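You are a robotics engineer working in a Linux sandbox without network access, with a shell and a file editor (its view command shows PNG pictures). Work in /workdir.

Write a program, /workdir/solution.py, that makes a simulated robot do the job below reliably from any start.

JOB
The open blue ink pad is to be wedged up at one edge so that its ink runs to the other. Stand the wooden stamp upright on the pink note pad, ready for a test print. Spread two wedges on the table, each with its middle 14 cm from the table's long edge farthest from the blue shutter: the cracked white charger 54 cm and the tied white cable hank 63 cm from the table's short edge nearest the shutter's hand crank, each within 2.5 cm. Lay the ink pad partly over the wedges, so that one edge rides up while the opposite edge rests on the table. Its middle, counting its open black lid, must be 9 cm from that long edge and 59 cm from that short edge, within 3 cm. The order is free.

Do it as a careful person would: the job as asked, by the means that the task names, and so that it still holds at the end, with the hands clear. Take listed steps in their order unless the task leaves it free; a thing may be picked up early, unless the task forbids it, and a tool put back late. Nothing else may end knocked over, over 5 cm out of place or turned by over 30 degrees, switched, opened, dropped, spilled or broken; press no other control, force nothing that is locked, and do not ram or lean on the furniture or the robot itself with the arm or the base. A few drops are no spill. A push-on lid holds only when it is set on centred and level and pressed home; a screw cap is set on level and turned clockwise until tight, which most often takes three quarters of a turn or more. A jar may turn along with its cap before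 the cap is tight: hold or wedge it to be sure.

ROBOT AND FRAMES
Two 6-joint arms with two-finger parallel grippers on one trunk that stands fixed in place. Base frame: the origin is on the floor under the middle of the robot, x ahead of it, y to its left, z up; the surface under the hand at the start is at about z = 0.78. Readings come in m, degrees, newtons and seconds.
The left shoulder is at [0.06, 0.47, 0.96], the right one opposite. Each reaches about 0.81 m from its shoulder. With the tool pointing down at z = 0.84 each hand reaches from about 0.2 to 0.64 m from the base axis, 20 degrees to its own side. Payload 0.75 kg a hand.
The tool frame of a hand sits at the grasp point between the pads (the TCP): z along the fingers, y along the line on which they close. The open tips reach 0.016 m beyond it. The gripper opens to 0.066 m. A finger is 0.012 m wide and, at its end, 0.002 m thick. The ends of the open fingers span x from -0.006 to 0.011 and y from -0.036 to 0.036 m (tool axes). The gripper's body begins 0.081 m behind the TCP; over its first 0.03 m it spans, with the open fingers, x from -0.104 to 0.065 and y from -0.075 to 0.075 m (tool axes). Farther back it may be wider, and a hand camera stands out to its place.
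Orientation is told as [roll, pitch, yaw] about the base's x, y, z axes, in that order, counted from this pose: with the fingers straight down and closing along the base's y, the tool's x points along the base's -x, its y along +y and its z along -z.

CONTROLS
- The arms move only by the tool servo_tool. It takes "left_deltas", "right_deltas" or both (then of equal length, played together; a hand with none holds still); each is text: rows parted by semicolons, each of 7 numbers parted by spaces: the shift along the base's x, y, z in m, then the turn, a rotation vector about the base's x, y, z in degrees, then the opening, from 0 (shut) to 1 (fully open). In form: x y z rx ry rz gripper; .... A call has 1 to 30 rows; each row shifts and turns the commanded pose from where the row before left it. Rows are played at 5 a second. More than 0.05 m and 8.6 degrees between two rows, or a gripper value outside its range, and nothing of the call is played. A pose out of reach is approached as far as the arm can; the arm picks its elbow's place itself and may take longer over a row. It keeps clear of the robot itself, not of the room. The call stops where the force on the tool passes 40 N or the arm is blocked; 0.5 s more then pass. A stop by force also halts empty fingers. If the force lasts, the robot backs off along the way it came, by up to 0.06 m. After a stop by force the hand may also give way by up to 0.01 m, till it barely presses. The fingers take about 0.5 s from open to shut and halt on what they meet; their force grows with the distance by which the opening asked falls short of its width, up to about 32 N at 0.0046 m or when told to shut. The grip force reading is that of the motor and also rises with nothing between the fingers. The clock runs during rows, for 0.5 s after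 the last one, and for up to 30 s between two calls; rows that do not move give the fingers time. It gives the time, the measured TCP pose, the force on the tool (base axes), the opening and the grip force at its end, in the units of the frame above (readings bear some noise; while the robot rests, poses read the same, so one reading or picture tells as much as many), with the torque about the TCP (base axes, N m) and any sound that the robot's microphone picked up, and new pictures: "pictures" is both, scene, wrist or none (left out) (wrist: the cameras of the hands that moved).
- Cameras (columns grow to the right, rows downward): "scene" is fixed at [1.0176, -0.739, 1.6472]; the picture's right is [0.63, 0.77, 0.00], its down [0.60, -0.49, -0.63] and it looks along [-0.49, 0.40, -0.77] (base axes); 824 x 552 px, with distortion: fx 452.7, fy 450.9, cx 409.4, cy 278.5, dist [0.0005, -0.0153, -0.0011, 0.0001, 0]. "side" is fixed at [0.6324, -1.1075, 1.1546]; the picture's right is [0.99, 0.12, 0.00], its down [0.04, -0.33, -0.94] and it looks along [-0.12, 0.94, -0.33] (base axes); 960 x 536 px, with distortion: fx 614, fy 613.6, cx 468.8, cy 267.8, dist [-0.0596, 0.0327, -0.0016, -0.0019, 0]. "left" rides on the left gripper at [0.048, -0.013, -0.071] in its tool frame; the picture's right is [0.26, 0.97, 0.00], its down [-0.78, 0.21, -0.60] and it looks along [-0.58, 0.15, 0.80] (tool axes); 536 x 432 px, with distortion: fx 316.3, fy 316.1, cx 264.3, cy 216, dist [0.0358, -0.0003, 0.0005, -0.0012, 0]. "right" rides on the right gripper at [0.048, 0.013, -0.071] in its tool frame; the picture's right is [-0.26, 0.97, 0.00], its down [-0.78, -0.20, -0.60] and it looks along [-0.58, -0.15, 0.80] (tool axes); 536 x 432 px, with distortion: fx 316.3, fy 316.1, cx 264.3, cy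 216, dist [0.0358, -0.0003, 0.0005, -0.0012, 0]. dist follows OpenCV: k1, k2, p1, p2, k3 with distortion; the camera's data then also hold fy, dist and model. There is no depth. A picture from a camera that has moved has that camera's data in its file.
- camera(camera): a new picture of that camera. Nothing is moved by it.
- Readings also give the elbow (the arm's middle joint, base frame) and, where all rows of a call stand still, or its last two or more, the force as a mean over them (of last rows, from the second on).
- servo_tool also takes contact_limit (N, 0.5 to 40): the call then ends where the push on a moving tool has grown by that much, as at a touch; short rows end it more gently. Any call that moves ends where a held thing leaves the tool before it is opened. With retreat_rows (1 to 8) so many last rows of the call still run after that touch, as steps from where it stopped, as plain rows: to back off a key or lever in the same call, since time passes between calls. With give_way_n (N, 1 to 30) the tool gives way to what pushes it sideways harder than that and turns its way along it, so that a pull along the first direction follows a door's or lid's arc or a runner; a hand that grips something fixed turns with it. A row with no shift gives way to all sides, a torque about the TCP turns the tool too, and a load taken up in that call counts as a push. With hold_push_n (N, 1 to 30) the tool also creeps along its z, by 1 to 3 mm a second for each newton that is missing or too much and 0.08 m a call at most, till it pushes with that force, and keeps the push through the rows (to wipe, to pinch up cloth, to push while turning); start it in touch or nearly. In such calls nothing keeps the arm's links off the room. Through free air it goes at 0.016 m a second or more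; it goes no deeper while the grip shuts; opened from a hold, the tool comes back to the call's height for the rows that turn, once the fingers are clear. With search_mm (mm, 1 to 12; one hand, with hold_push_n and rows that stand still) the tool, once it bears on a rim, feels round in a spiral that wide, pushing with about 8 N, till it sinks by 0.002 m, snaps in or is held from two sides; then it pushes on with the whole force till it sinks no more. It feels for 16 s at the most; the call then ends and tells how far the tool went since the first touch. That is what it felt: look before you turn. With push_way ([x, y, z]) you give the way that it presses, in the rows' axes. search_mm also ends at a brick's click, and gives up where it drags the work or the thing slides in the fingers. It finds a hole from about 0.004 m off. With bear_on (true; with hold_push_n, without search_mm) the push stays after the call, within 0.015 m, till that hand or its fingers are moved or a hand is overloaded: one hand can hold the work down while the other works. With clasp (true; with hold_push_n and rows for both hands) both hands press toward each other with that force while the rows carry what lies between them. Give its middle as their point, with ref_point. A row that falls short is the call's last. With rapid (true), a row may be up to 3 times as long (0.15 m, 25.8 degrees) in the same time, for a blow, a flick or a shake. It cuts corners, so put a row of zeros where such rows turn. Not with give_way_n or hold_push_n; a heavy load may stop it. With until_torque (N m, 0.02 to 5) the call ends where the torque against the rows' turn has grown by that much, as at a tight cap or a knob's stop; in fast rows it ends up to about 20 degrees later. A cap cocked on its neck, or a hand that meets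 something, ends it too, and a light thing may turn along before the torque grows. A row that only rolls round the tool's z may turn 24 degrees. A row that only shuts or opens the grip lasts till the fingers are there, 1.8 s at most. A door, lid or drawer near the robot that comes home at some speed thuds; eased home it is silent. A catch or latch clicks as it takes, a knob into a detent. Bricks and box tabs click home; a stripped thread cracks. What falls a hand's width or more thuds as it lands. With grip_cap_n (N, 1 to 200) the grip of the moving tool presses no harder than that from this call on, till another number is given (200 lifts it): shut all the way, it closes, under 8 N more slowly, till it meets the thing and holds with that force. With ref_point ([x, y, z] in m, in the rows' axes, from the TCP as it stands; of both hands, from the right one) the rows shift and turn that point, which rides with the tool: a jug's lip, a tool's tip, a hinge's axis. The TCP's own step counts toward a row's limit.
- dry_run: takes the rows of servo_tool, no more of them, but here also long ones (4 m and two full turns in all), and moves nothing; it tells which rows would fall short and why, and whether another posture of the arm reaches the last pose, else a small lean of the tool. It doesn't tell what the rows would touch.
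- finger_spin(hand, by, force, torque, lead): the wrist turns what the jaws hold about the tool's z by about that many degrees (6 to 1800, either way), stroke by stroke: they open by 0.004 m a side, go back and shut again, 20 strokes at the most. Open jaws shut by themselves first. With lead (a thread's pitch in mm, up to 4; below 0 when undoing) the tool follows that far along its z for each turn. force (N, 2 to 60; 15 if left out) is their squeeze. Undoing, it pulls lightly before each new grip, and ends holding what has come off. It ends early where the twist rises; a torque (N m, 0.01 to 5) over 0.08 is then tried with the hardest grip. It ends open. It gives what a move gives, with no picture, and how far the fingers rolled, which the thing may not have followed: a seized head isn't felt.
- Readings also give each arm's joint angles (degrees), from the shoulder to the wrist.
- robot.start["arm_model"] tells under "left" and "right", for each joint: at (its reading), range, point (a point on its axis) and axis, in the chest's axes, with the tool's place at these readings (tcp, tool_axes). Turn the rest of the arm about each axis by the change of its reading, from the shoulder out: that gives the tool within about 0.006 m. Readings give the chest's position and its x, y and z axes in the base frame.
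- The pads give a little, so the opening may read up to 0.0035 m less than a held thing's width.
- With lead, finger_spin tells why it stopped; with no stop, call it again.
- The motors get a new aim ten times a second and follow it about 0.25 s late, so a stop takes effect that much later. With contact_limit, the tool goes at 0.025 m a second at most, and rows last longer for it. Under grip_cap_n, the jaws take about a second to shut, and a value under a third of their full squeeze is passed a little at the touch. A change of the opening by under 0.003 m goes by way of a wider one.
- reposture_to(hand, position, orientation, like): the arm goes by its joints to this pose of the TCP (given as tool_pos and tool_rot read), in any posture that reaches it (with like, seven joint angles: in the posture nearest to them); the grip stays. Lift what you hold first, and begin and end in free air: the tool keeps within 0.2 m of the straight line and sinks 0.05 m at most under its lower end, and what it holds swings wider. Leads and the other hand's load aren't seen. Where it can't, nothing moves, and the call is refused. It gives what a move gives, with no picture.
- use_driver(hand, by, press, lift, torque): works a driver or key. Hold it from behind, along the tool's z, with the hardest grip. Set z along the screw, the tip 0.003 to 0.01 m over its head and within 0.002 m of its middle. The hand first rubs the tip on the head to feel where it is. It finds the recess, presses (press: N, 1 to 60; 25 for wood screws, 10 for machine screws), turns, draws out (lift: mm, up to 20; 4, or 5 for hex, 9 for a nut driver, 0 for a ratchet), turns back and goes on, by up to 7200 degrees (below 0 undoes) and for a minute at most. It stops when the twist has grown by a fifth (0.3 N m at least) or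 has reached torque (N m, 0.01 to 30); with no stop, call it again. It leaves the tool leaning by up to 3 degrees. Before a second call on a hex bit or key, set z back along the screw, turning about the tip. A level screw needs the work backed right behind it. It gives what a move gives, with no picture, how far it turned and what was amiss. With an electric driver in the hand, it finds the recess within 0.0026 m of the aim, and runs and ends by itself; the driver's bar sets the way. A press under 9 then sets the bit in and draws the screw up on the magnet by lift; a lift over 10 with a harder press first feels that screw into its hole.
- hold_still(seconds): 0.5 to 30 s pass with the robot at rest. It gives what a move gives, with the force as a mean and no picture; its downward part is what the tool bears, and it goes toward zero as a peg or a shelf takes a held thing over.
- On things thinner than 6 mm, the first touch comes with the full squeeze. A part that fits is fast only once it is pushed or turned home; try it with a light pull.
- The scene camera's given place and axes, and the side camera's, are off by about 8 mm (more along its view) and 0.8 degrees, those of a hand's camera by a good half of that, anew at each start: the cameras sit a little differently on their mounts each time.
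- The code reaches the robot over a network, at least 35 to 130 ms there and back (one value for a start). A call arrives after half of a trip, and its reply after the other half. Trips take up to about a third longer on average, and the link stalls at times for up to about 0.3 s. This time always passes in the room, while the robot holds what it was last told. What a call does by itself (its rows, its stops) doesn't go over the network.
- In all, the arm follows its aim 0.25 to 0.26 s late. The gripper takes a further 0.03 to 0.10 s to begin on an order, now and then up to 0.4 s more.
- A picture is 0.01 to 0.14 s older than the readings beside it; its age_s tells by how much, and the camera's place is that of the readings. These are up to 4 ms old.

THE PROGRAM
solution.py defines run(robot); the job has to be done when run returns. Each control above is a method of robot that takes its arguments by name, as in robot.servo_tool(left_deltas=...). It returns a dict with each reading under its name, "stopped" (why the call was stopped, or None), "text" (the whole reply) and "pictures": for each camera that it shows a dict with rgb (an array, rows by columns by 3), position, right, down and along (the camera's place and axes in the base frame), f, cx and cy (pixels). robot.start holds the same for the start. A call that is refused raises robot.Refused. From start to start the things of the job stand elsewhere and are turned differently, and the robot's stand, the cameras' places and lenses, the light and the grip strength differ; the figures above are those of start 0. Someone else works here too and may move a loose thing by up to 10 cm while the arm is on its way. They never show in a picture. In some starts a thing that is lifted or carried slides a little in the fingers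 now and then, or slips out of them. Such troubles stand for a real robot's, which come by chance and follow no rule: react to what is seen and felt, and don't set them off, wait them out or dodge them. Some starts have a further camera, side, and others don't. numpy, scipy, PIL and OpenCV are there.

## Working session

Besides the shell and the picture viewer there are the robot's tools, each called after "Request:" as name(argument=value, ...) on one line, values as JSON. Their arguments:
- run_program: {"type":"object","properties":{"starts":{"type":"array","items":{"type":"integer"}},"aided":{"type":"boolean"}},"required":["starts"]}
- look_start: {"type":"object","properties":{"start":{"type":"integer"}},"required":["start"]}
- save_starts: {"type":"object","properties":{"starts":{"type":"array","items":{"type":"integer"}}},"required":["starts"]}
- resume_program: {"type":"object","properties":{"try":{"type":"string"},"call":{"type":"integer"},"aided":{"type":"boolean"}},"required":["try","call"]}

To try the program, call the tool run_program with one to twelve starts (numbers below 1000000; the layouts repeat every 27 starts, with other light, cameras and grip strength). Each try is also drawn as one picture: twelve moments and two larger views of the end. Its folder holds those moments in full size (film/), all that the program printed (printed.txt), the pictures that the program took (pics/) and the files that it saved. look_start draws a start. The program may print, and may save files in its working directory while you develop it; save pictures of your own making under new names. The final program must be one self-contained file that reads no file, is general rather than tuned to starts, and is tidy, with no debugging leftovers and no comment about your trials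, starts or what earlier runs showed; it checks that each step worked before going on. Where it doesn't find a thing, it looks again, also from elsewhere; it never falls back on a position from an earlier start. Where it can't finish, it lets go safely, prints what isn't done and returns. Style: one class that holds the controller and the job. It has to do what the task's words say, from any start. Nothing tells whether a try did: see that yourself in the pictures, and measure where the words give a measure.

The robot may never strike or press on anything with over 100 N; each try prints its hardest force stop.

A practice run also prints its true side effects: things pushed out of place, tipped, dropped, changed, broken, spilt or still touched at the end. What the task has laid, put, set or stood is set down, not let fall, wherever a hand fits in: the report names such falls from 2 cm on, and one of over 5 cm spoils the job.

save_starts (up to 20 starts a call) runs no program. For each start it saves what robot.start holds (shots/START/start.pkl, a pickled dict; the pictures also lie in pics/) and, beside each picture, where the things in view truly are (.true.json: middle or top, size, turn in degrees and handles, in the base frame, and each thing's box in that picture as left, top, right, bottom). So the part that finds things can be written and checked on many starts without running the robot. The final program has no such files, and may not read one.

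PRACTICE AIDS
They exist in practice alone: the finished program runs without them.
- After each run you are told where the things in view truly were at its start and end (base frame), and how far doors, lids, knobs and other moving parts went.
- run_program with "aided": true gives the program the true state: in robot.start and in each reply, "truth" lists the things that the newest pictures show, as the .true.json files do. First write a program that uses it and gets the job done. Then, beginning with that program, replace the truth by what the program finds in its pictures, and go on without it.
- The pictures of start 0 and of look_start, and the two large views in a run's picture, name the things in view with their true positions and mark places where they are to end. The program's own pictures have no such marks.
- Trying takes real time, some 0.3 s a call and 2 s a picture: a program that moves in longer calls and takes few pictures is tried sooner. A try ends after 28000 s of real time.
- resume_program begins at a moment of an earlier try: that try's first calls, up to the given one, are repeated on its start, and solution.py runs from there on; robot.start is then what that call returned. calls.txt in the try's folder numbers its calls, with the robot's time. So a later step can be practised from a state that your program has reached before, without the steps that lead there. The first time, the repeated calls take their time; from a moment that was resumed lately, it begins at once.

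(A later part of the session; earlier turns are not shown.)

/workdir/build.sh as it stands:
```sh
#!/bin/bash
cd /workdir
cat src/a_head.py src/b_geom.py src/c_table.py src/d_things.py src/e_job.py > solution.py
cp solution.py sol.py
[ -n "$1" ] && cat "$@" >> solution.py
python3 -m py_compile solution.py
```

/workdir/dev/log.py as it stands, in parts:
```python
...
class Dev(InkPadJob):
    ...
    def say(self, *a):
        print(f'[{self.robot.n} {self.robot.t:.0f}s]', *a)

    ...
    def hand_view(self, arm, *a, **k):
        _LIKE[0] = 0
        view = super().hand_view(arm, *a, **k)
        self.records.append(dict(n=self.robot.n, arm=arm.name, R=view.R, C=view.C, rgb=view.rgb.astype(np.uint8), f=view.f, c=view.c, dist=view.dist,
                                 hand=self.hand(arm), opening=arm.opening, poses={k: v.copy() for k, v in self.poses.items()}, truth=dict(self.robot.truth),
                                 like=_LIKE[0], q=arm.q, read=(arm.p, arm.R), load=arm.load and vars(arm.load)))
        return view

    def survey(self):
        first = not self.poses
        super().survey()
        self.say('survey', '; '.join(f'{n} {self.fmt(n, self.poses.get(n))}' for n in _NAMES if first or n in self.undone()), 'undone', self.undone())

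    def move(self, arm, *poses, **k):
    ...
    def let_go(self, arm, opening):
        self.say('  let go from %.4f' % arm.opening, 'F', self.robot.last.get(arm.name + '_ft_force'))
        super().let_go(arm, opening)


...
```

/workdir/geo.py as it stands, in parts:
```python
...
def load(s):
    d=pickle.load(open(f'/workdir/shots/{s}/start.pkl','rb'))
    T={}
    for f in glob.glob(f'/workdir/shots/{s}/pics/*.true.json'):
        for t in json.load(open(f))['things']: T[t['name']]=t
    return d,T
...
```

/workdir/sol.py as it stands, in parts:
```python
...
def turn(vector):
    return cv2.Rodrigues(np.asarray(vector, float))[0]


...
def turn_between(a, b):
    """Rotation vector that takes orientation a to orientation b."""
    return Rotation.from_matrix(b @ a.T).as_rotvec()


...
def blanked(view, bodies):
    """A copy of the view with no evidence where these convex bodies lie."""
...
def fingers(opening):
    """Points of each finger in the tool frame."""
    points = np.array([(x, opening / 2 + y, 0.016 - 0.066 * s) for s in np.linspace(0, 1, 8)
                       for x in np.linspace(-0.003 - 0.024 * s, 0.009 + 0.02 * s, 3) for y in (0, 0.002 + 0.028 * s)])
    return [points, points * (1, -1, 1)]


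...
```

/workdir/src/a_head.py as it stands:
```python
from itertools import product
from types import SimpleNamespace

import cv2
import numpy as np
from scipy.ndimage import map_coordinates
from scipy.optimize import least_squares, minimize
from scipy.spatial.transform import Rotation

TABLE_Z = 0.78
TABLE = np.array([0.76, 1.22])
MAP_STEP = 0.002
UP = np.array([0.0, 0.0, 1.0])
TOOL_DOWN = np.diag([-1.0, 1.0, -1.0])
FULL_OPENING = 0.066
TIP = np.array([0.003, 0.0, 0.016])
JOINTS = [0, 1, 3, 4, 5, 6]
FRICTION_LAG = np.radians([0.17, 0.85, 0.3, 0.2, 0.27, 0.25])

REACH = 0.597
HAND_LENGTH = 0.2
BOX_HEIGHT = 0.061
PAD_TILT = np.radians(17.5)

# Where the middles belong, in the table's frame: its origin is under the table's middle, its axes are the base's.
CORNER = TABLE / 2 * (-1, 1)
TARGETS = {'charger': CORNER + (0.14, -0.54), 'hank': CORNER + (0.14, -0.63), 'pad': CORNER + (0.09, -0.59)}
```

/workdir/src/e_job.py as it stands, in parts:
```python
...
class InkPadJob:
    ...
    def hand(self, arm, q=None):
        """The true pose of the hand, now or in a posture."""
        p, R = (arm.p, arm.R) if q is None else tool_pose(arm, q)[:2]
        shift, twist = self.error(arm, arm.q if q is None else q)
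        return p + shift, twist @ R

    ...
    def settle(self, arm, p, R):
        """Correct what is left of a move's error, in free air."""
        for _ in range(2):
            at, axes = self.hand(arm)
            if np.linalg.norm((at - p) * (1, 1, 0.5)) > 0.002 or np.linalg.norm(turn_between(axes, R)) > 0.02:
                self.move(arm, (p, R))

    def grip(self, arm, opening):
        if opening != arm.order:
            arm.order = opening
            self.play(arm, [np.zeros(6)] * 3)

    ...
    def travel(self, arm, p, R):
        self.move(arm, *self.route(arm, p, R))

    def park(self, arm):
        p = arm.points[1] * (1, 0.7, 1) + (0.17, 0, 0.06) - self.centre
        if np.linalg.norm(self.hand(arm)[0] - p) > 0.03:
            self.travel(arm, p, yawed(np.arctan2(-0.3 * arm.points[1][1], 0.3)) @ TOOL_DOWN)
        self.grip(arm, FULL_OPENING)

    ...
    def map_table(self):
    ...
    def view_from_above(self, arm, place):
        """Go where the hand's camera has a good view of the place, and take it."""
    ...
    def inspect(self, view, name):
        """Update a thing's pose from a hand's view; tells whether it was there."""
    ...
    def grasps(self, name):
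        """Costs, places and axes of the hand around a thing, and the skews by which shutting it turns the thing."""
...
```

View /workdir/runs/010_start7/film.png

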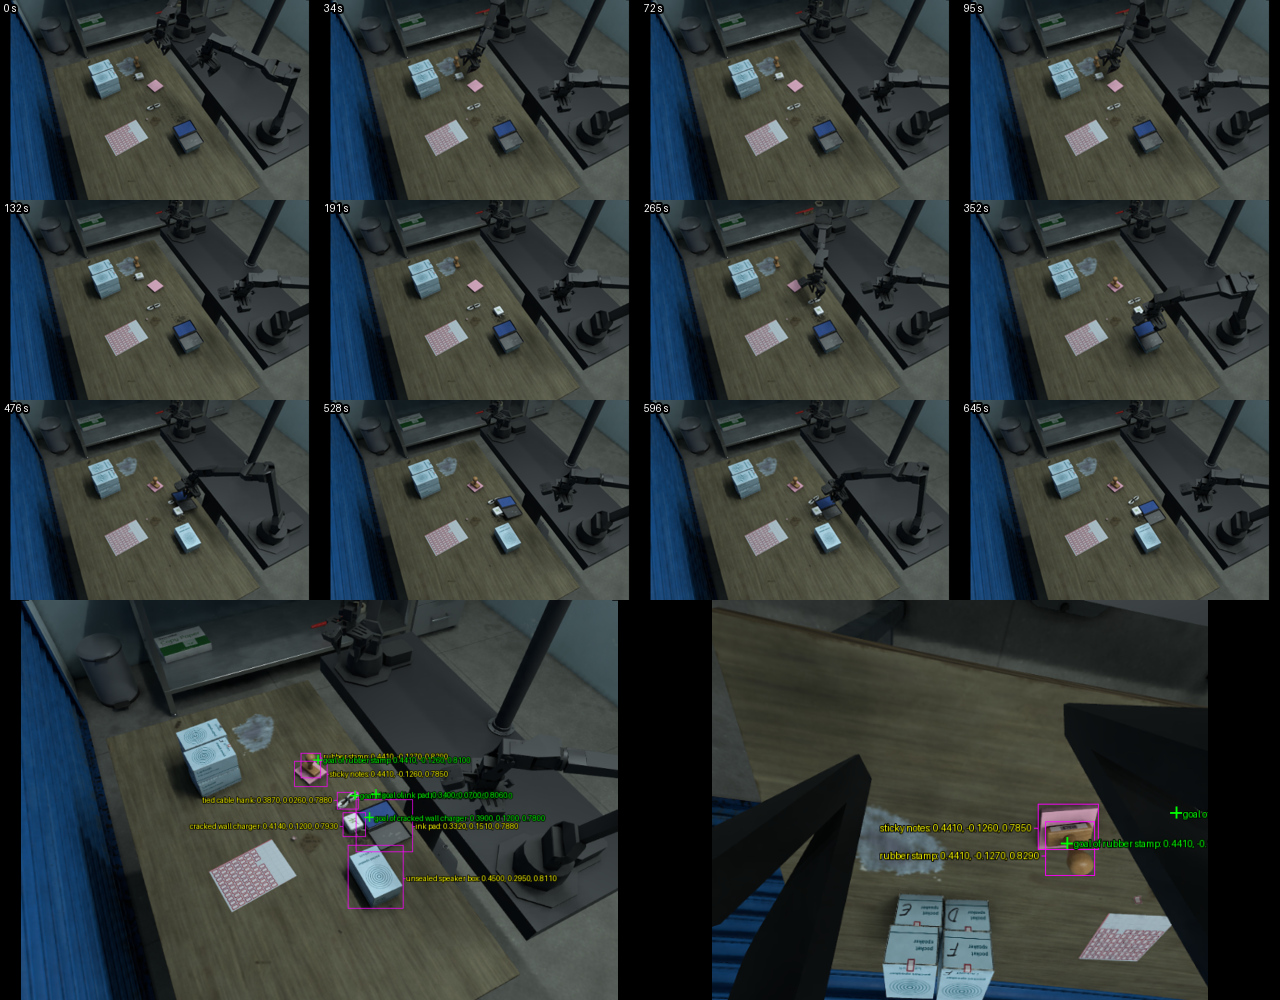

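```bash
cd /workdir; sed -i '/if np.linalg.norm(e) > 30:/,+1d' dev/log.py; grep -v -E '^(left|right|chest|time_s)' runs/010_start7/printed.txt | grep -v survey | cut -c1-230 | sed -n '20,100p'
```

```text
[35 119s]   spot hand charger 0.85 -119 -292 13 r0 p0 y-4 | err -2 -1 -0 y1 tilt0 loc 0.96
[35 119s] pick charger right skew 0 lean 27 roll -7 [ 36.  32.  99. -35.  38.  66.]
[37 125s]   spot hand charger 0.48 -118 -292 13 r0 p0 y169 | err -1 -1 -0 y174 tilt0 loc 0.75
Looking again, because the charger has moved.
[37 125s]   let go from 0.0658 F [1.7, 2.5, 5.4]
[41 141s]     move right [-254.   31.  915.] err [-31. -53. -14.] [-1.1  0.7  0.2] q [60. 55. 31.  2. 95.  1.] want [60. 54. 31.  2. 95.  1.] F [-14.6, -25.6, -2.9] o 0.0658
[44 148s]   spot hand charger 0.85 -119 -292 13 r0 p0 y-2 | err -2 -1 -0 y3 tilt0 loc 0.96
[44 148s] pick charger right skew 0 lean 27 roll -7 [ 35.  32. 100. -35.  36.  63.]
[46 154s]   spot hand charger 0.51 -114 -293 13 r0 p0 y-6 | err 3 -2 -0 y-1 tilt0 loc 0.74
[51 164s]   held 0.0466
[51 164s] put charger -232 70 13 r0 p0 y90 
[56 176s]   let go from 0.0455 F [4.5, 5.4, 4.9]
[59 183s]     move right [-254.   31.  915.] err [-29. -49.  12.] [-0.5 -1.5  0.2] q [ 60.  57.  23.   0. 100.   2.] want [60. 54. 31.  2. 95.  1.] F [-13.0, -24.5, -5.4] o 0.0659
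[60 184s]   spot hand charger 0.85 -230 70 13 r0 p0 y92 | err -2 -3 -0 y-0 tilt0 loc 0.94
[61 190s]     move right [-410. -379. 1020.] err [-1.  1. 14.] [ 0.9 -0.8  0. ] q [ 40. -28. 122.   2.  85.  16.] want [ 40. -27. 124.   2.  83.  16.] F [8.5, 8.3, 3.0] o 0.0659
[65 206s]     move left [-144.   -1.  915.] err [-15.  17.  -4.] [ 0.6  0.4 -0.1] q [46. 55. 30. -5. 95. -1.] want [46. 54. 31. -4. 94. -1.] F [-11.0, 12.6, -1.3] o 0.0661
[66 206s]   spot hand hank 0.75 -111 -33 8 r0 p0 y1 | err -0 -3 -0 y1 tilt0 loc 0.94
[66 206s] pick hank left skew 0 lean 33 roll 0 [ 54.  62.  43. -35.  59.  66.]
[68 213s]   spot hand hank 0.24 -164 -65 8 r-0 p0 y-7 | err 0 0 -0 y-0 tilt0 loc 0.86
Looking again, because the hank has moved.
[68 213s]   let go from 0.0661 F [1.7, -5.2, 3.6]
[70 222s]     move left [-410.  279. 1020.] err [ 3. -3. 19.] [-2.  -0.1  0.5] q [ 44. -27. 121.  -3.  85.  17.] want [ 45. -27. 124.  -4.  83.  18.] F [7.4, -8.5, 3.4] o 0.0661
[75 238s]   spot hand hank 0.81 -165 -66 8 r0 p0 y174 | err -1 -1 -0 y-179 tilt0 loc 0.94
[75 238s] pick hank right skew 0 lean 10 roll 7 [48. 56. 49.  1. 65. 56.]
[77 244s]   spot hand hank 0.72 -163 -67 8 r0 p0 y174 | err 1 -2 -0 y-179 tilt0 loc 0.88
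[82 254s]   held 0.0176
[82 254s] put hank -246 -20 8 r0 p0 y-180 
[87 262s]   let go from 0.0176 F [4.3, 6.6, 8.9]
[92 272s]   spot hand hank 0.82 -244 -18 8 r0 p0 y1 | err -1 0 -0 y0 tilt0 loc 0.93
[96 288s]   spot hand notes 1.00 -189 -178 5 r0 p0 y-73 | err -0 -2 -0 y-179 tilt0 loc 0.95
[98 294s]   spot hand stamp 0.92 -155 -410 39 r0 p0 y-88 | err 0 -2 -0 y6 tilt0 loc 0.91
[98 294s] pick stamp right skew 0 lean 0 roll 0 [ 14.  26.  98.   2.  56. -17.]
[100 300s]   spot hand stamp 0.93 -155 -410 39 r0 p0 y-98 | err -0 -2 -0 y-4 tilt0 loc 0.90
[105 309s]   held 0.0262
[105 309s] put stamp -189 -178 49 r0 p0 y-73 
[109 317s]   let go from 0.0262 F [10.8, 8.5, 12.1]
[114 326s]   spot hand stamp 0.93 -188 -178 49 r0 p0 y-70 | err 1 -1 -0 y-0 tilt0 loc 0.95
[118 341s]   spot hand charger 0.68 -230 70 13 r0 p0 y92 | err -2 -3 -0 y0 tilt0 loc 0.91
[118 341s]   spot hand hank 0.76 -243 -20 8 r0 p0 y2 | err -0 -2 -0 y1 tilt0 loc 0.91
[120 347s]   spot hand pad 0.86 -181 245 69 r0 p0 y0 | err -1 -0 -0 y0 tilt0 loc 0.95
[120 347s] pick pad left skew 0 lean 0 roll 0 [26. 22. 97. -5. 61. 24.]
[122 353s]   spot hand pad 0.73 -182 245 69 r0 p0 y-0 | err -2 -0 0 y-0 tilt0 loc 0.93
[127 364s]   held 0.0022
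[127 364s] put pad -282 20 25 r0 p-18 y0 
[132 376s]   let go from 0.0022 F [1.7, -2.8, 4.2]
[137 386s]   spot hand pad -1.00 None loc 0.94
  [138] heard: thud
[141 401s]   spot hand charger 0.42 -214 72 13 r0 p0 y82 | err 14 -1 -0 y-10 tilt0 loc 0.91
[141 401s]   spot hand hank 0.70 -243 -20 8 r0 p0 y-178 | err -0 -2 -0 y-179 tilt0 loc 0.91
[143 405s]   spot hand pad 0.90 -327 53 15 r7 p-5 y-50 | err 1 -2 -4 y0 tilt11 loc 0.91
[143 405s] pick pad left skew 0 lean 9 roll 7 [ 63.  28. 100. -16.  49.  19.]
[145 411s]   spot hand pad 0.80 -326 54 17 r8 p-5 y-49 | err 2 -1 -2 y1 tilt11 loc 0.92
[151 422s]   held 0.0022
[151 422s] put pad -296 20 21 r0 p-14 y0 
[156 436s]   let go from 0.0022 F [1.3, -2.2, 4.2]
[161 446s]   spot hand pad 0.71 -294 11 13 r-3 p-15 y2 | err 1 -3 -8 y-0 tilt15 loc 0.90
[167 464s]   spot hand pad 0.83 -293 12 15 r-2 p-14 y1 | err 2 -2 -6 y-1 tilt15 loc 0.90
[167 464s] pick pad left skew 0 lean 14 roll -2 [ 62.  34.  90. -19.  49.  70.]
[169 471s]   spot hand pad 0.80 -295 15 20 r-0 p-12 y2 | err 0 1 -1 y-0 tilt15 loc 0.89
[174 481s]   held 0.0022
[174 481s] put pad -310 200 8 r0 p0 y0 
  [175] STOP stopped in row 6 (left hand): the held thing left the tool; the commanded pose is now the measured one
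Looking again, because the left arm stopped: stopped in row 6 (left hand): the held thing left the tool; the commanded pose is now the measured one.
[175 483s]   let go from 0.0000 F [-6.7, 11.7, 0.1]
[184 505s]   spot hand pad -1.00 None loc 0.92
Looking again, because the pad is not where it was.
[190 522s]   spot hand pad -1.00 None loc 0.92
Looking again, because the pad is not where it was.
[196 549s]   spot hand pad 0.81 -297 64 14 r-3 p-13 y0 | err 1 -2 -7 y-1 tilt14 loc 0.92
[196 549s] pick pad left skew 0 lean 13 roll -3 [ 59.  27. 103. -19.  42.  67.]
[198 556s]   spot hand pad -1.00 None loc 0.87
Looking again, because the pad has moved.
[198 556s]   let go from 0.0658 F [1.1, -2.5, 6.3]
[205 577s]   spot hand pad 0.82 -297 64 14 r-3 p-13 y0 | err 1 -2 -7 y-1 tilt14 loc 0.91
[205 577s] pick pad left skew 0 lean 13 roll -3 [ 59.  27. 103. -18.  42.  66.]
[207 584s]   spot hand pad 0.72 -305 67 13 r-1 p12 y1 | err -7 1 -8 y0 tilt14 loc 0.87
Looking again, because the fingers missed the pad.
[211 592s]   let go from 0.0001 F [-2.4, 3.4, 5.6]
[220 614s]   spot hand pad 0.76 -300 63 8 r0 p0 y1 | err -3 1 -0 y-0 tilt0 loc 0.92
[220 614s] pick pad left skew 0 lean 0 roll 0 [55. 32. 93. -4. 54. 53.]
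[222 622s]   spot hand pad 0.65 -295 60 8 r0 p0 y1 | err 2 -2 -0 y0 tilt0 loc 0.88
```

```bash
cd /workdir; cat > recs.py <<'E'
import pickle,sys,glob,numpy as np,cv2
import sol as S
def loadrec(run):
    d=glob.glob(f'runs/{int(run):03d}_*')[0] if str(run).isdigit() else run
    return pickle.load(open(d+'/records.pkl','rb'))
def mk(r,blank=True):
    v=S.SimpleNamespace(R=r['R'],C=r['C'],rgb=r['rgb'].astype(np.float32),f=r['f'],c=r['c'],dist=r['dist'],memo={})
    p,R=r['hand']
    return S.blanked(v,[q@R.T+p for q in S.fingers(r['opening'])]) if blank else v
def tile(ims,cols,out='v/m.png'):
    while len(ims)%cols: ims.append(np.zeros_like(ims[0]))
    cv2.imwrite(out,np.vstack([np.hstack(ims[i:i+cols]) for i in range(0,len(ims),cols)]))
def show(r,label=''):
    im=np.ascontiguousarray((255*(r['rgb'][...,::-1]/255.)**.7).astype(np.uint8))
    cv2.putText(im,f"{r['n']} {r['arm']} o{r['opening']:.4f} L{r['like']:.2f} {label}",(5,20),0,.6,(0,255,255),1)
    return im
if __name__=='__main__':
    D=loadrec(sys.argv[1]); a,b=int(sys.argv[2]),int(sys.argv[3])
    ims=[show(r) for r in D['records'] if a<=r['n']<=b]
    tile(ims,min(len(ims),int(sys.argv[4]) if len(sys.argv)>4 else 3))
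E
python3 recs.py 10 120 184 4
```

```text
(no output)
```

View /workdir/v/m.png

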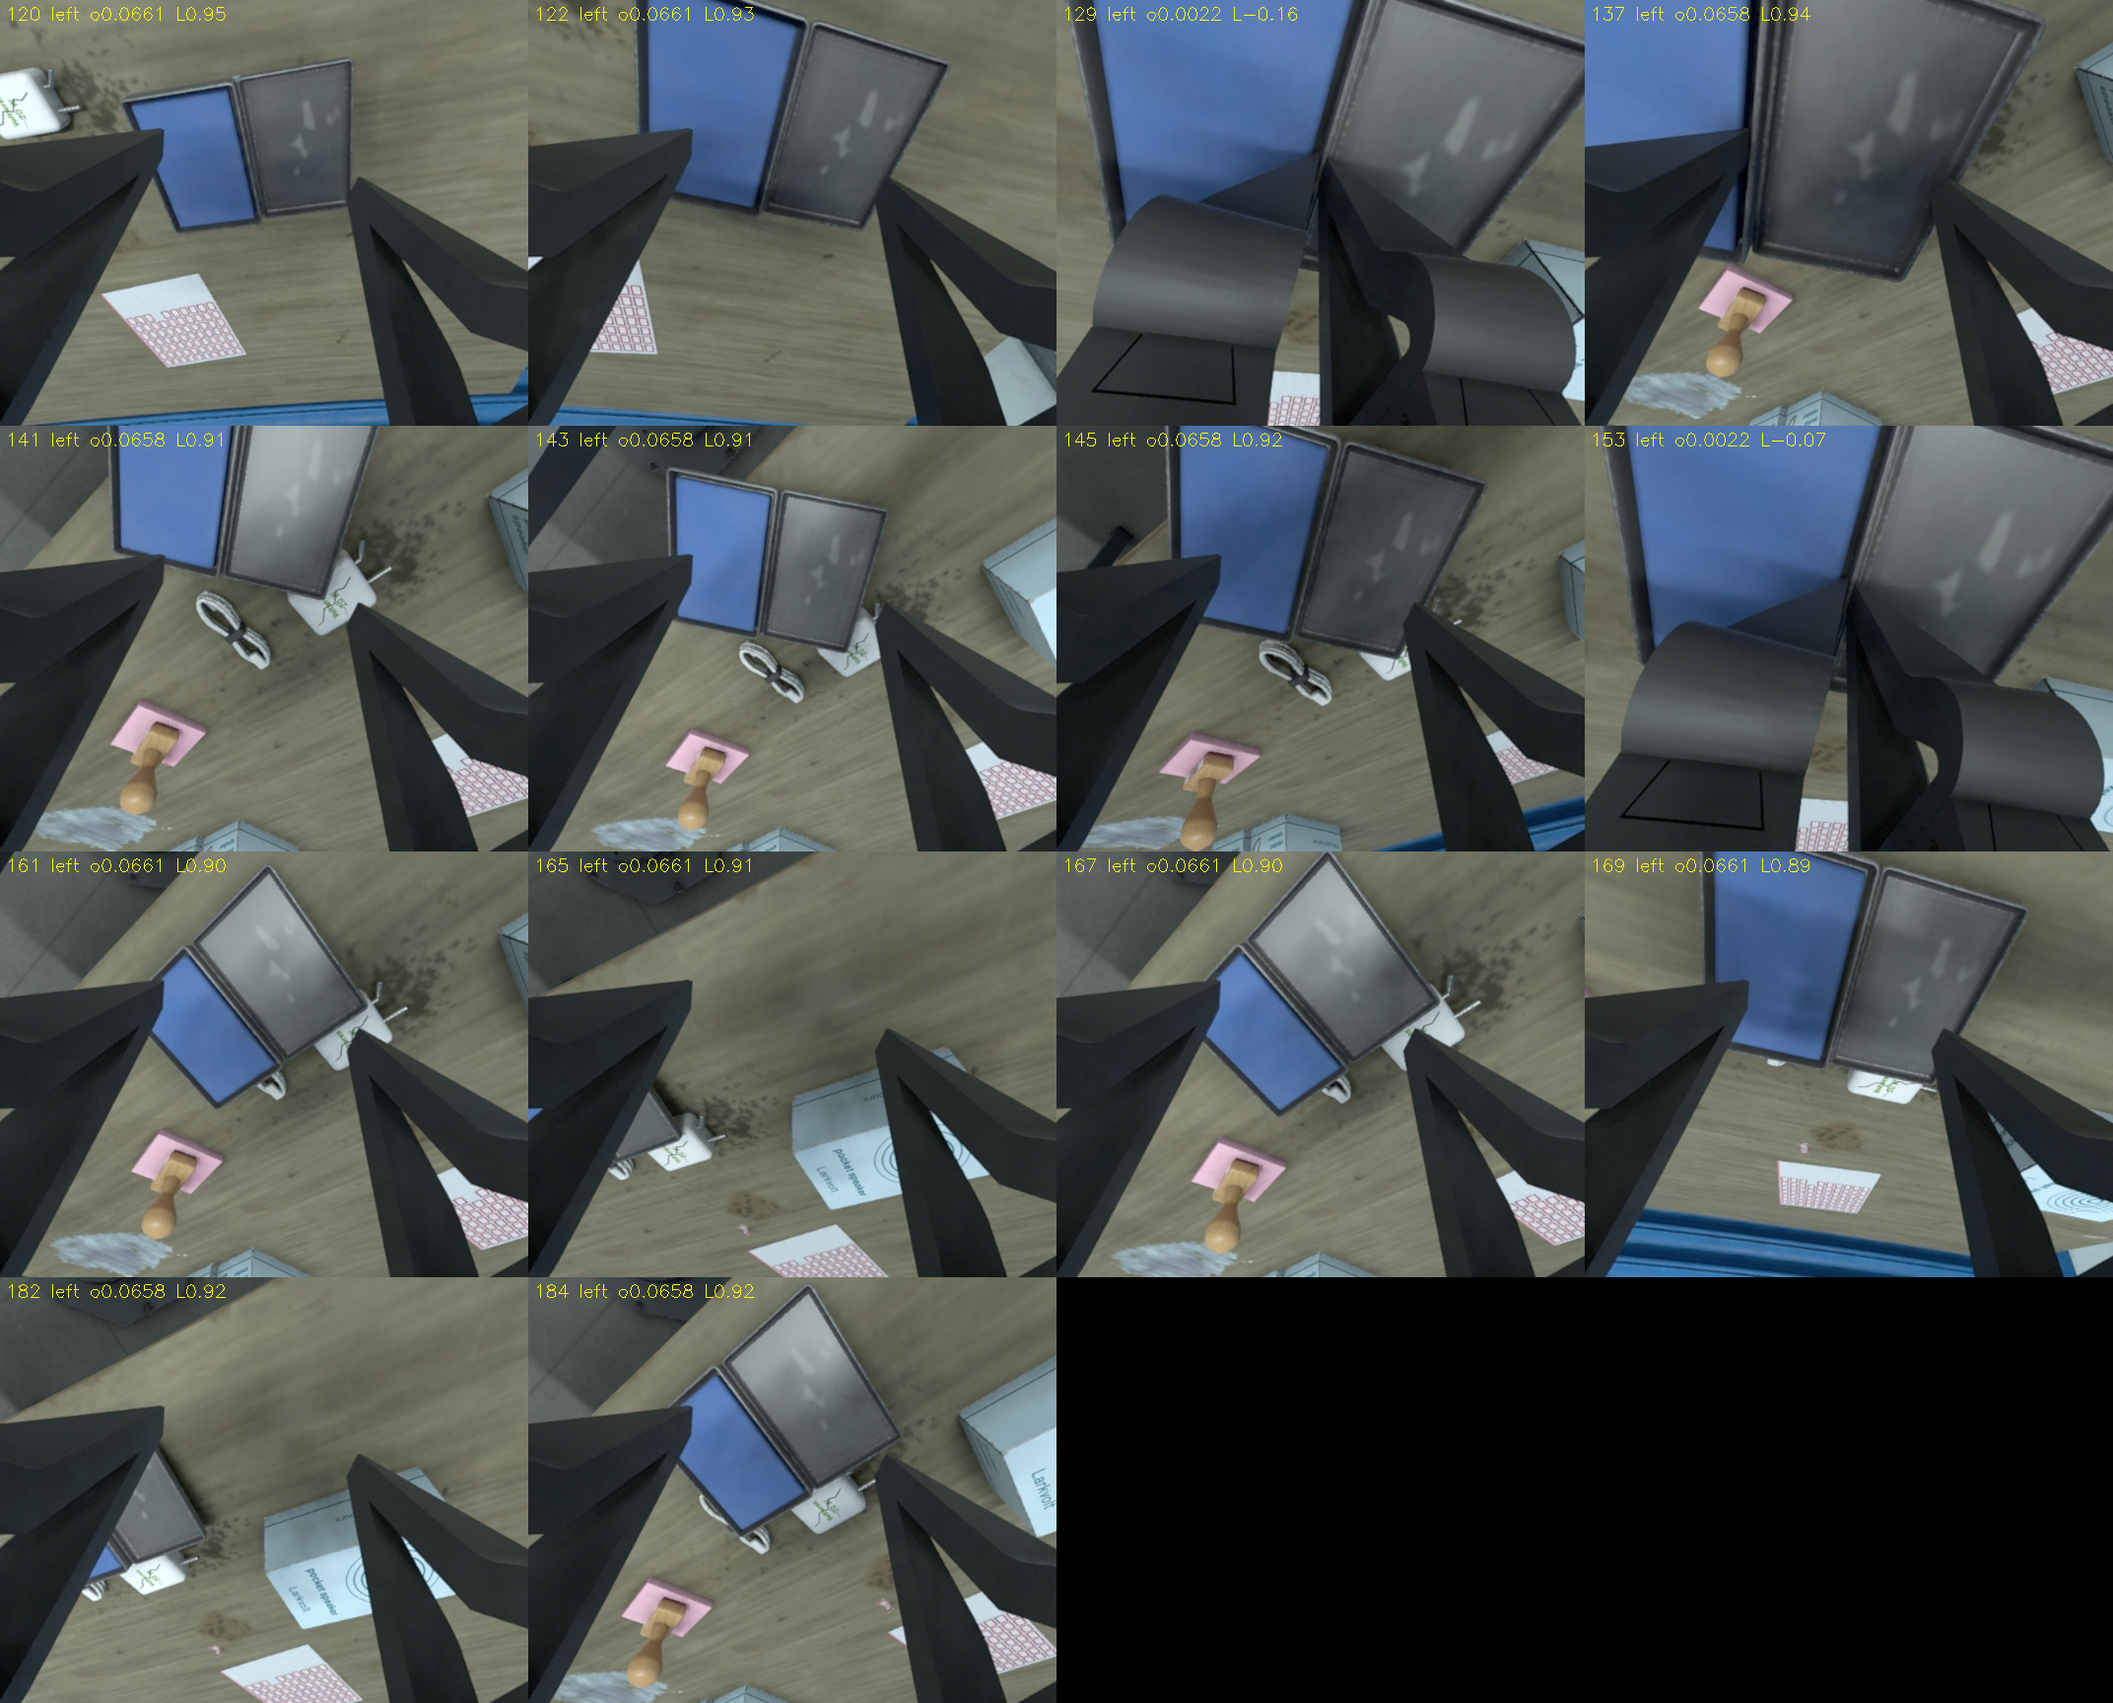

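```bash
cd /workdir; cat > exp/p1.py <<'E'


class Exp(Dev):
    def rel(self, arm, tag, picture=True):
        if picture:
            self.hand_view(arm, measure=False)
        p, R = self.hand(arm)
        t = self.robot.truth['ink pad']
        c = np.array(t['centre']) - self.centre
        tip = p + R @ TIP
        self.say(f'   {tag:10s} tip', np.round(1000 * (tip - TABLE_Z * UP), 1), 'pad', np.round(1000 * (c - TABLE_Z * UP)), 'tilt', t['tilt'], 'yaw', t['yaw'],
                 'tip-over-bottom %.1f' % (1000 * (tip[2] - c[2] + 0.008)), 'o %.4f' % arm.opening, 'F', self.robot.last['left_ft_force'], 'rot', np.round(np.degrees(turn_between(TOOL_DOWN, R)), 1))

    def run(self):
        for arm in self.arms:
            self.park(arm)
        self.map_table()
        self.survey()
        arm = self.arms[0]
        for over, down in ((0.002, 0.0), (0.004, 0.003), (0.004, 0.0), (0.008, 0.003), (0.012, 0.003)):
            self.say('TRIAL', over, down)
            self.inspect(self.view_from_above(arm, self.poses['pad']), 'pad')
            _, p, R, _ = self.grasps('pad')[0]
            self.travel(arm, p - 0.065 * R[:, 2] + 0.015 * R[:, 0], R)
            self.hand_view(arm)
            self.grip(arm, 0.02)
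            near = p - 0.012 * R[:, 2]
            self.move(arm, (near, R), step=0.012)
            self.settle(arm, near, R)
            self.move(arm, (p + over * R[:, 2], R), step=0.004)
            self.rel(arm, 'down', False)
            self.grip(arm, 0.0)
            self.rel(arm, 'shut')
            p0, R0 = self.hand(arm)
            self.move(arm, (p0 + 0.012 * UP, R0), step=0.006)
            self.rel(arm, 'lifted')
            try:
                for k in range(2):
                    self.move(arm, (p0 + (0, -0.03, 0.012), R0), (p0 + (0, 0.03, 0.012), R0), (p0 + (0, 0, 0.012), R0))
                self.rel(arm, 'carried')
            except RuntimeError:
                self.rel(arm, 'LOST')
                self.let_go(arm, 0.02)
                continue
            self.move(arm, (p0 - down * UP, R0), step=0.004)
            self.rel(arm, 'set')
            self.grip(arm, 0.008)
            self.rel(arm, 'opened')
            self.move(arm, (p0 + 0.012 * UP, R0), step=0.004)
            self.rel(arm, 'raised')
            for k in range(3):
                if self.robot.truth['ink pad']['centre'][2] < 0.851:
                    break
                self.move(arm, (p0 + 0.0 * UP, R0), step=0.004)
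                self.move(arm, *[(p0 + z * UP + (R0 - turn((0, a, 0)) @ R0) @ TIP, turn((0, a, 0)) @ R0) for z, a in ((0.002, 0.2), (0.005, -0.2), (0.008, 0.2), (0.012, 0))], step=0.008)
                self.rel(arm, 'rocked')


Dev = Exp
E
./build.sh dev/log.py exp/p1.py
```

```text
(no output)
```

Request:
run_program(starts=[7,4], aided=true)

```text
start 7: the program ran to its end; ended at 218 s after 114 calls; force stops 0; side effects: none; picture: runs/011_start7/film.png
truly, at the start (base frame, m): rubber stamp middle [0.475, -0.358, 0.819], turned -94.0 degrees; sticky notes middle [0.441, -0.126, 0.785], turned 106.0 degrees; cracked wall charger middle [0.513, -0.241, 0.793], turned 85.0 degrees; packing table top [0.63, 0.05, 0.78], turned -90.0 degrees; tied cable hank middle [0.519, 0.02, 0.788], turned -90.0 degrees; ink pad middle [0.45, 0.295, 0.849], turned 0.0 degrees; seal label middle [0.657, -0.232, 0.899], turned 94.0 degrees; seal end of the sealed speaker box marked f middle [0.661, -0.232, 0.903], turned to 90.0 degrees (shut 0.0, open 90.0); flap of the sealed speaker box marked f middle [0.658, -0.231, 0.874], turned to -0.0 degrees (shut 0.0, open 70.0); seal end of the loosely sealed speaker box middle [0.657, -0.321, 0.907], turned to 22.0 degrees (shut 0.0, open 90.0); seal label middle [0.655, -0.321, 0.899], turned 95.0 degrees; seal label middle [0.657, -0.229, 0.837], turned 97.0 degrees; flap of the loosely sealed speaker box middle [0.657, -0.322, 0.874], turned to -0.0 degrees (shut 0.0, open 70.0); flap of the unsealed speaker box middle [0.45, 0.23, 0.812], turned to 0.0 degrees (shut 0.0, open 70.0); flap of the sealed speaker box marked d middle [0.659, -0.23, 0.812], turned to 0.0 degrees (shut 0.0, open 70.0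); seal label middle [0.657, -0.319, 0.837], turned 96.0 degrees
truly, at the end (base frame, m): rubber stamp middle [0.475, -0.358, 0.819], turned -94.0 degrees; sticky notes middle [0.441, -0.126, 0.785], turned 106.0 degrees; cracked wall charger middle [0.513, -0.241, 0.793], turned 85.0 degrees; packing table top [0.63, 0.05, 0.78], turned -90.0 degrees; tied cable hank middle [0.519, 0.02, 0.788], turned -90.0 degrees; ink pad middle [0.454, 0.256, 0.849], turned 9.0 degrees; unsealed speaker box middle [0.45, 0.295, 0.811], turned 0.0 degrees; flap of the unsealed speaker box middle [0.45, 0.229, 0.812], turned to 0.0 degrees (shut 0.0, open 70.0); curled stray label end middle [0.594, 0.081, 0.784], turned to -64.0 degrees (shut 0.0, open 90.0); curled stray label middle [0.588, 0.078, 0.78], turned 115.0 degrees; end of the label in the first column of the first  middle [0.692, 0.192, 0.781], turned to -0.0 degrees (shut 0.0, open 90.0); label sheet middle [0.656, 0.125, 0.78], turned -83.0 degrees; end of the label in the second column of the first middle [0.694, 0.178, 0.781], turned to -0.0 degrees (shut 0.0, open 90.0); label in the first column of the first row middle [0.701, 0.193, 0.781], turned -83.0 degrees; label in the second column of the first row middle [0.702, 0.179, 0.781], turned -83.0 degrees; end of the label in the third column of the first  middle [0.695, 0.165, 0.781], turned to -0.0 degrees (shut 0.0, open 90.0)
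truly, parts that move: seal end of the sealed speaker box marked f turns from 0 (shut) to 90 (open) degrees: 90 at the start, 90 to 90 on the way, 90 at the end; flap of the sealed speaker box marked f turns from 0 (shut) to 70 (open) degrees: -0 at the start, -0 to -0 on the way, -0 at the end; seal end of the loosely sealed speaker box turns from 0 (shut) to 90 (open) degrees: 22 at the start, 22 to 22 on the way, 22 at the end; flap of the loosely sealed speaker box turns from 0 (shut) to 70 (open) degrees: -0 at the start, -0 to -0 on the way, -0 at the end; flap of the unsealed speaker box turns from 0 (shut) to 70 (open) degrees: 0 at the start, 0 to 0 on the way, 0 at the end; flap of the sealed speaker box marked d turns from 0 (shut) to 70 (open) degrees: 0 at the start, 0 to 0 on the way, 0 at the end; curled stray label end turns from 0 (shut) to 90 (open) degrees: -64 at the start, -64 to -64 on the way, -64 at the end; end of the label in the first column of the first  turns from 0 (shut) to 90 (open) degrees: -0 at the start, -0 to -0 on the way, -0 at the end
1.1] rot [-0.5 -0.6  0.7]
[69 143s]   let go from 0.0000 F [-6.9, 5.1, 1.1]
[71 147s] TRIAL 0.008 0.003
[74 152s]   spot hand pad -1.00 None loc 0.96
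[80 165s]    down       tip [-180.   243.    67.2] pad [-189.  222.   69.] tilt 0 yaw 1.0 tip-over-bottom 6.2 o 0.0204 F [0.9, -0.8, 5.9] rot [-0.1  0.3  1.1]
[82 167s]    shut       tip [-180.   243.4   66.5] pad [-189.  222.   69.] tilt 0 yaw 1.0 tip-over-bottom 5.5 o 0.0002 F [1.4, -2.4, 5.2] rot [-0.1  0.3  1.2]
[84 169s]    lifted     tip [-180.3  243.5   76.6] pad [-189.  222.   69.] tilt 0 yaw 1.0 tip-over-bottom 15.6 o 0.0002 F [1.1, -0.8, -8.2] rot [-0.   0.5  1. ]
[87 175s]    carried    tip [-180.8  241.9   79. ] pad [-188.  239.   69.] tilt 0 yaw 1.0 tip-over-bottom 18.0 o 0.0002 F [-12.4, 6.5, -0.5] rot [-0.1  0.3  1.4]
[89 178s]    set        tip [-176.2  244.3   65.6] pad [-187.  238.   69.] tilt 0 yaw 1.0 tip-over-bottom 4.6 o 0.0002 F [2.7, -2.0, 7.5] rot [-0.2  0.   1.1]
[91 180s]    opened     tip [-176.1  245.1   65.2] pad [-187.  230.   69.] tilt 0 yaw 5.0 tip-over-bottom 4.2 o 0.0080 F [0.2, -1.6, 5.4] rot [-0.2 -0.2  1.2]
[93 182s]    raised     tip [-182.7  241.9   75.1] pad [-188.  230.   69.] tilt 0 yaw 5.0 tip-over-bottom 14.1 o 0.0079 F [-0.1, 1.7, -8.2] rot [-0.1  0.9  1.2]
[93 182s] TRIAL 0.012 0.003
[96 188s]   spot hand pad -1.00 None loc 0.96
[101 200s]    down       tip [-180.4  243.6   65. ] pad [-186.  204.   69.] tilt 0 yaw 9.0 tip-over-bottom 4.0 o 0.0200 F [0.3, 0.1, 10.0] rot [0.  0.2 0.8]
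[103 202s]    shut       tip [-179.9  243.3   64.7] pad [-185.  206.   68.] tilt 0 yaw 9.0 tip-over-bottom 4.7 o 0.0000 F [-0.6, 0.4, 7.8] rot [ 0.  -0.2  0.7]
[105 205s]    lifted     tip [-182.9  242.7   71.1] pad [-186.  207.   69.] tilt 0 yaw 9.0 tip-over-bottom 10.1 o 0.0000 F [-0.1, -0.5, -8.4] rot [0.1 0.8 0.1]
[108 211s]    carried    tip [-177.3  244.8   77. ] pad [-186.  207.   69.] tilt 0 yaw 9.0 tip-over-bottom 16.0 o 0.0000 F [-13.0, 7.6, -0.3] rot [ 0.2 -0.   0.9]
[110 213s]    set        tip [-179.2  242.7   64.7] pad [-186.  207.   68.] tilt 0 yaw 9.0 tip-over-bottom 4.7 o 0.0000 F [3.4, -1.3, 10.4] rot [-0.  -0.6  1.1]
[112 215s]    opened     tip [-179.3  242.8   64.8] pad [-186.  206.   68.] tilt 0 yaw 9.0 tip-over-bottom 4.8 o 0.0083 F [0.2, 0.9, 11.2] rot [-0.2 -0.5  1.2]
[114 218s]    raised     tip [-181.3  244.2   72.6] pad [-186.  206.   69.] tilt 0 yaw 9.0 tip-over-bottom 11.6 o 0.0081 F [-1.2, 0.6, -7.8] rot [ 0.5  0.3 -0.2]
cpu 30 s, robot 218 s, calls 114

start 4: the program ran to its end; ended at 357 s after 169 calls; force stops 0; side effects: ink pad is still touched; picture: runs/011_start4/film.png
truly, at the start (base frame, m): rubber stamp middle [0.396, -0.242, 0.819], turned -136.0 degrees; sticky notes middle [0.296, -0.229, 0.785], turned 168.0 degrees; cracked wall charger middle [0.521, -0.065, 0.793], turned -83.0 degrees; packing table top [0.58, 0.1, 0.78], turned -90.0 degrees; tied cable hank middle [0.452, 0.12, 0.788], turned -90.0 degrees; ink pad middle [0.4, 0.4, 0.849], turned 0.0 degrees; flap of the unsealed speaker box middle [0.4, 0.326, 0.812], turned to 0.0 degrees (shut 0.0, open 70.0); unsealed speaker box middle [0.4, 0.391, 0.811], turned 0.0 degrees; curled stray label end middle [0.544, 0.131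, 0.784], turned to -64.0 degrees (shut 0.0, open 90.0); curled stray label middle [0.538, 0.129, 0.78], turned 115.0 degrees; label sheet middle [0.606, 0.175, 0.78], turned -83.0 degrees; seal label middle [0.607, -0.182, 0.899], turned 94.0 degrees; seal end of the sealed speaker box marked f middle [0.611, -0.182, 0.903], turned to 90.0 degrees (shut 0.0, open 90.0); flap of the sealed speaker box marked f middle [0.608, -0.181, 0.874], turned to -0.0 degrees (shut 0.0, open 70.0); second strip of backing paper middle [0.638, 0.179, 0.78], turned to -4.0 degrees (shut 0.0, open 100.0); end of the label in the first column of the first  middle [0.642, 0.242, 0.781], turned to -0.0 degrees (shut 0.0, open 90.0)
truly, at the end (base frame, m): rubber stamp middle [0.396, -0.242, 0.819], turned -136.0 degrees; sticky notes middle [0.296, -0.229, 0.785], turned 168.0 degrees; cracked wall charger middle [0.521, -0.065, 0.793], turned -83.0 degrees; packing table top [0.58, 0.1, 0.78], turned -90.0 degrees; tied cable hank middle [0.452, 0.12, 0.788], turned -90.0 degrees; ink pad middle [0.403, 0.395, 0.857], turned 1.0 degrees; unsealed speaker box middle [0.4, 0.392, 0.811], turned 0.0 degrees; flap of the unsealed speaker box middle [0.4, 0.327, 0.812], turned to -0.0 degrees (shut 0.0, open 70.0); label sheet middle [0.606, 0.175, 0.78], turned -83.0 degrees; second strip of backing paper middle [0.638, 0.179, 0.78], turned to -4.0 degrees (shut 0.0, open 100.0); third strip of backing paper middle [0.664, 0.183, 0.78], turned to 0.0 degrees (shut 0.0, open 100.0); fourth strip of backing paper middle [0.683, 0.185, 0.78], turned to -0.0 degrees (shut 0.0, open 100.0); fifth strip of backing paper middle [0.702, 0.188, 0.78], turned to 0.0 degrees (shut 0.0, open 100.0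); end of the label in the ninth column of the second middle [0.675, 0.137, 0.781], turned to 0.0 degrees (shut 0.0, open 90.0); seal end of the loosely sealed speaker box middle [0.607, -0.271, 0.907], turned to 22.0 degrees (shut 0.0, open 90.0); sixth strip of backing paper middle [0.722, 0.19, 0.78], turned to -0.0 degrees (shut 0.0, open 100.0)
truly, parts that move: flap of the unsealed speaker box turns from 0 (shut) to 70 (open) degrees: 0 at the start, 0 to 0 on the way, -0 at the end; curled stray label end turns from 0 (shut) to 90 (open) degrees: -64 at the start, -64 to -64 on the way, -64 at the end; seal end of the sealed speaker box marked f turns from 0 (shut) to 90 (open) degrees: 90 at the start, 90 to 90 on the way, 90 at the end; flap of the sealed speaker box marked f turns from 0 (shut) to 70 (open) degrees: -0 at the start, -0 to -0 on the way, -0 at the end; second strip of backing paper turns from 0 (shut) to 100 (open) degrees: -4 at the start, -4 to -4 on the way, -4 at the end; end of the label in the first column of the first  turns from 0 (shut) to 90 (open) degrees: -0 at the start, -0 to -0 on the way, -0 at the end; seal end of the loosely sealed speaker box turns from 0 (shut) to 90 (open) degrees: 22 at the start, 22 to 22 on the way, 22 at the end; flap of the loosely sealed speaker box turns from 0 (shut) to 70 (open) degrees: -0 at the start, -0 to -0 on the way, -0 at the end
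   74.3] pad [-159.  294.   69.] tilt 0 yaw 1.0 tip-over-bottom 13.3 o 0.0083 F [1.8, -0.4, 1.3] rot [-0.3 -2.  -0.1]
[123 250s]    raised     tip [-183.6  296.4   80.3] pad [-166.  293.   75.] tilt 1 yaw 2.0 tip-over-bottom 13.3 o 0.0083 F [-0.7, 0.4, -10.2] rot [-0.3 -0.4  1. ]
[127 263s]    rocked     tip [-179.2  296.2   83.8] pad [-162.  292.   79.] tilt 1 yaw 1.0 tip-over-bottom 12.8 o 0.0083 F [14.6, -1.4, -3.6] rot [-0.  -1.3  0.2]
[131 275s]    rocked     tip [-181.2  298.1   83.5] pad [-163.  294.   78.] tilt 3 yaw 1.0 tip-over-bottom 13.5 o 0.0083 F [15.2, -2.0, -3.6] rot [ 0.  -0.8  0.4]
[135 287s]    rocked     tip [-181.9  297.3   82.5] pad [-164.  293.   77.] tilt 3 yaw 0.0 tip-over-bottom 13.5 o 0.0083 F [15.2, -1.6, -2.8] rot [-0.1 -0.8  0.2]
[135 287s] TRIAL 0.012 0.003
[138 292s]   spot hand pad -1.00 None loc 0.97
[144 303s]    down       tip [-179.6  297.9   72.8] pad [-162.  288.   68.] tilt 0 yaw 1.0 tip-over-bottom 12.8 o 0.0193 F [-1.8, 3.8, 28.3] rot [-0.1 -0.8  0.4]
[146 305s]    shut       tip [-178.6  295.4   72.5] pad [-162.  294.   68.] tilt 0 yaw 1.0 tip-over-bottom 12.5 o 0.0019 F [-2.8, -0.1, 24.3] rot [-0.5 -1.   0.5]
[148 307s]    lifted     tip [-183.8  296.9   76.1] pad [-166.  296.   71.] tilt 1 yaw 1.0 tip-over-bottom 13.1 o 0.0019 F [1.0, -0.7, -9.1] rot [0.  0.4 0.5]
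[151 313s]    carried    tip [-179.9  295.4   84.4] pad [-162.  294.   80.] tilt 1 yaw 1.0 tip-over-bottom 12.4 o 0.0019 F [-12.0, 4.2, -1.2] rot [-0.2 -1.2  0.5]
[153 315s]    set        tip [-177.5  294.1   73. ] pad [-160.  293.   69.] tilt 0 yaw 1.0 tip-over-bottom 12.0 o 0.0019 F [0.4, 0.1, 17.6] rot [-0.8 -1.3  0.5]
[155 318s]    opened     tip [-177.3  294.4   73.8] pad [-160.  290.   69.] tilt 0 yaw 1.0 tip-over-bottom 12.8 o 0.0081 F [1.5, -0.2, -0.1] rot [-0.9 -1.4  0.5]
[157 320s]    raised     tip [-180.3  295.5   77.8] pad [-163.  291.   73.] tilt 1 yaw 1.0 tip-over-bottom 12.8 o 0.0081 F [0.0, 1.5, -10.6] rot [-0.2 -0.6  0.6]
[161 332s]    rocked     tip [-178.7  296.    84.7] pad [-161.  292.   80.] tilt 1 yaw 1.0 tip-over-bottom 12.7 o 0.0081 F [14.2, -2.1, -3.2] rot [-0.2 -1.   0.4]
[165 345s]    rocked     tip [-180.4  295.1   82.8] pad [-162.  291.   78.] tilt 4 yaw 1.0 tip-over-bottom 12.8 o 0.0081 F [15.1, -1.9, -2.9] rot [-0.1 -0.7  0.8]
[169 357s]    rocked     tip [-180.3  296.2   82.1] pad [-162.  292.   77.] tilt 4 yaw 1.0 tip-over-bottom 13.1 o 0.0081 F [14.2, -2.0, -3.6] rot [-0.3 -0.5  0.7]
cpu 32 s, robot 357 s, calls 169
```

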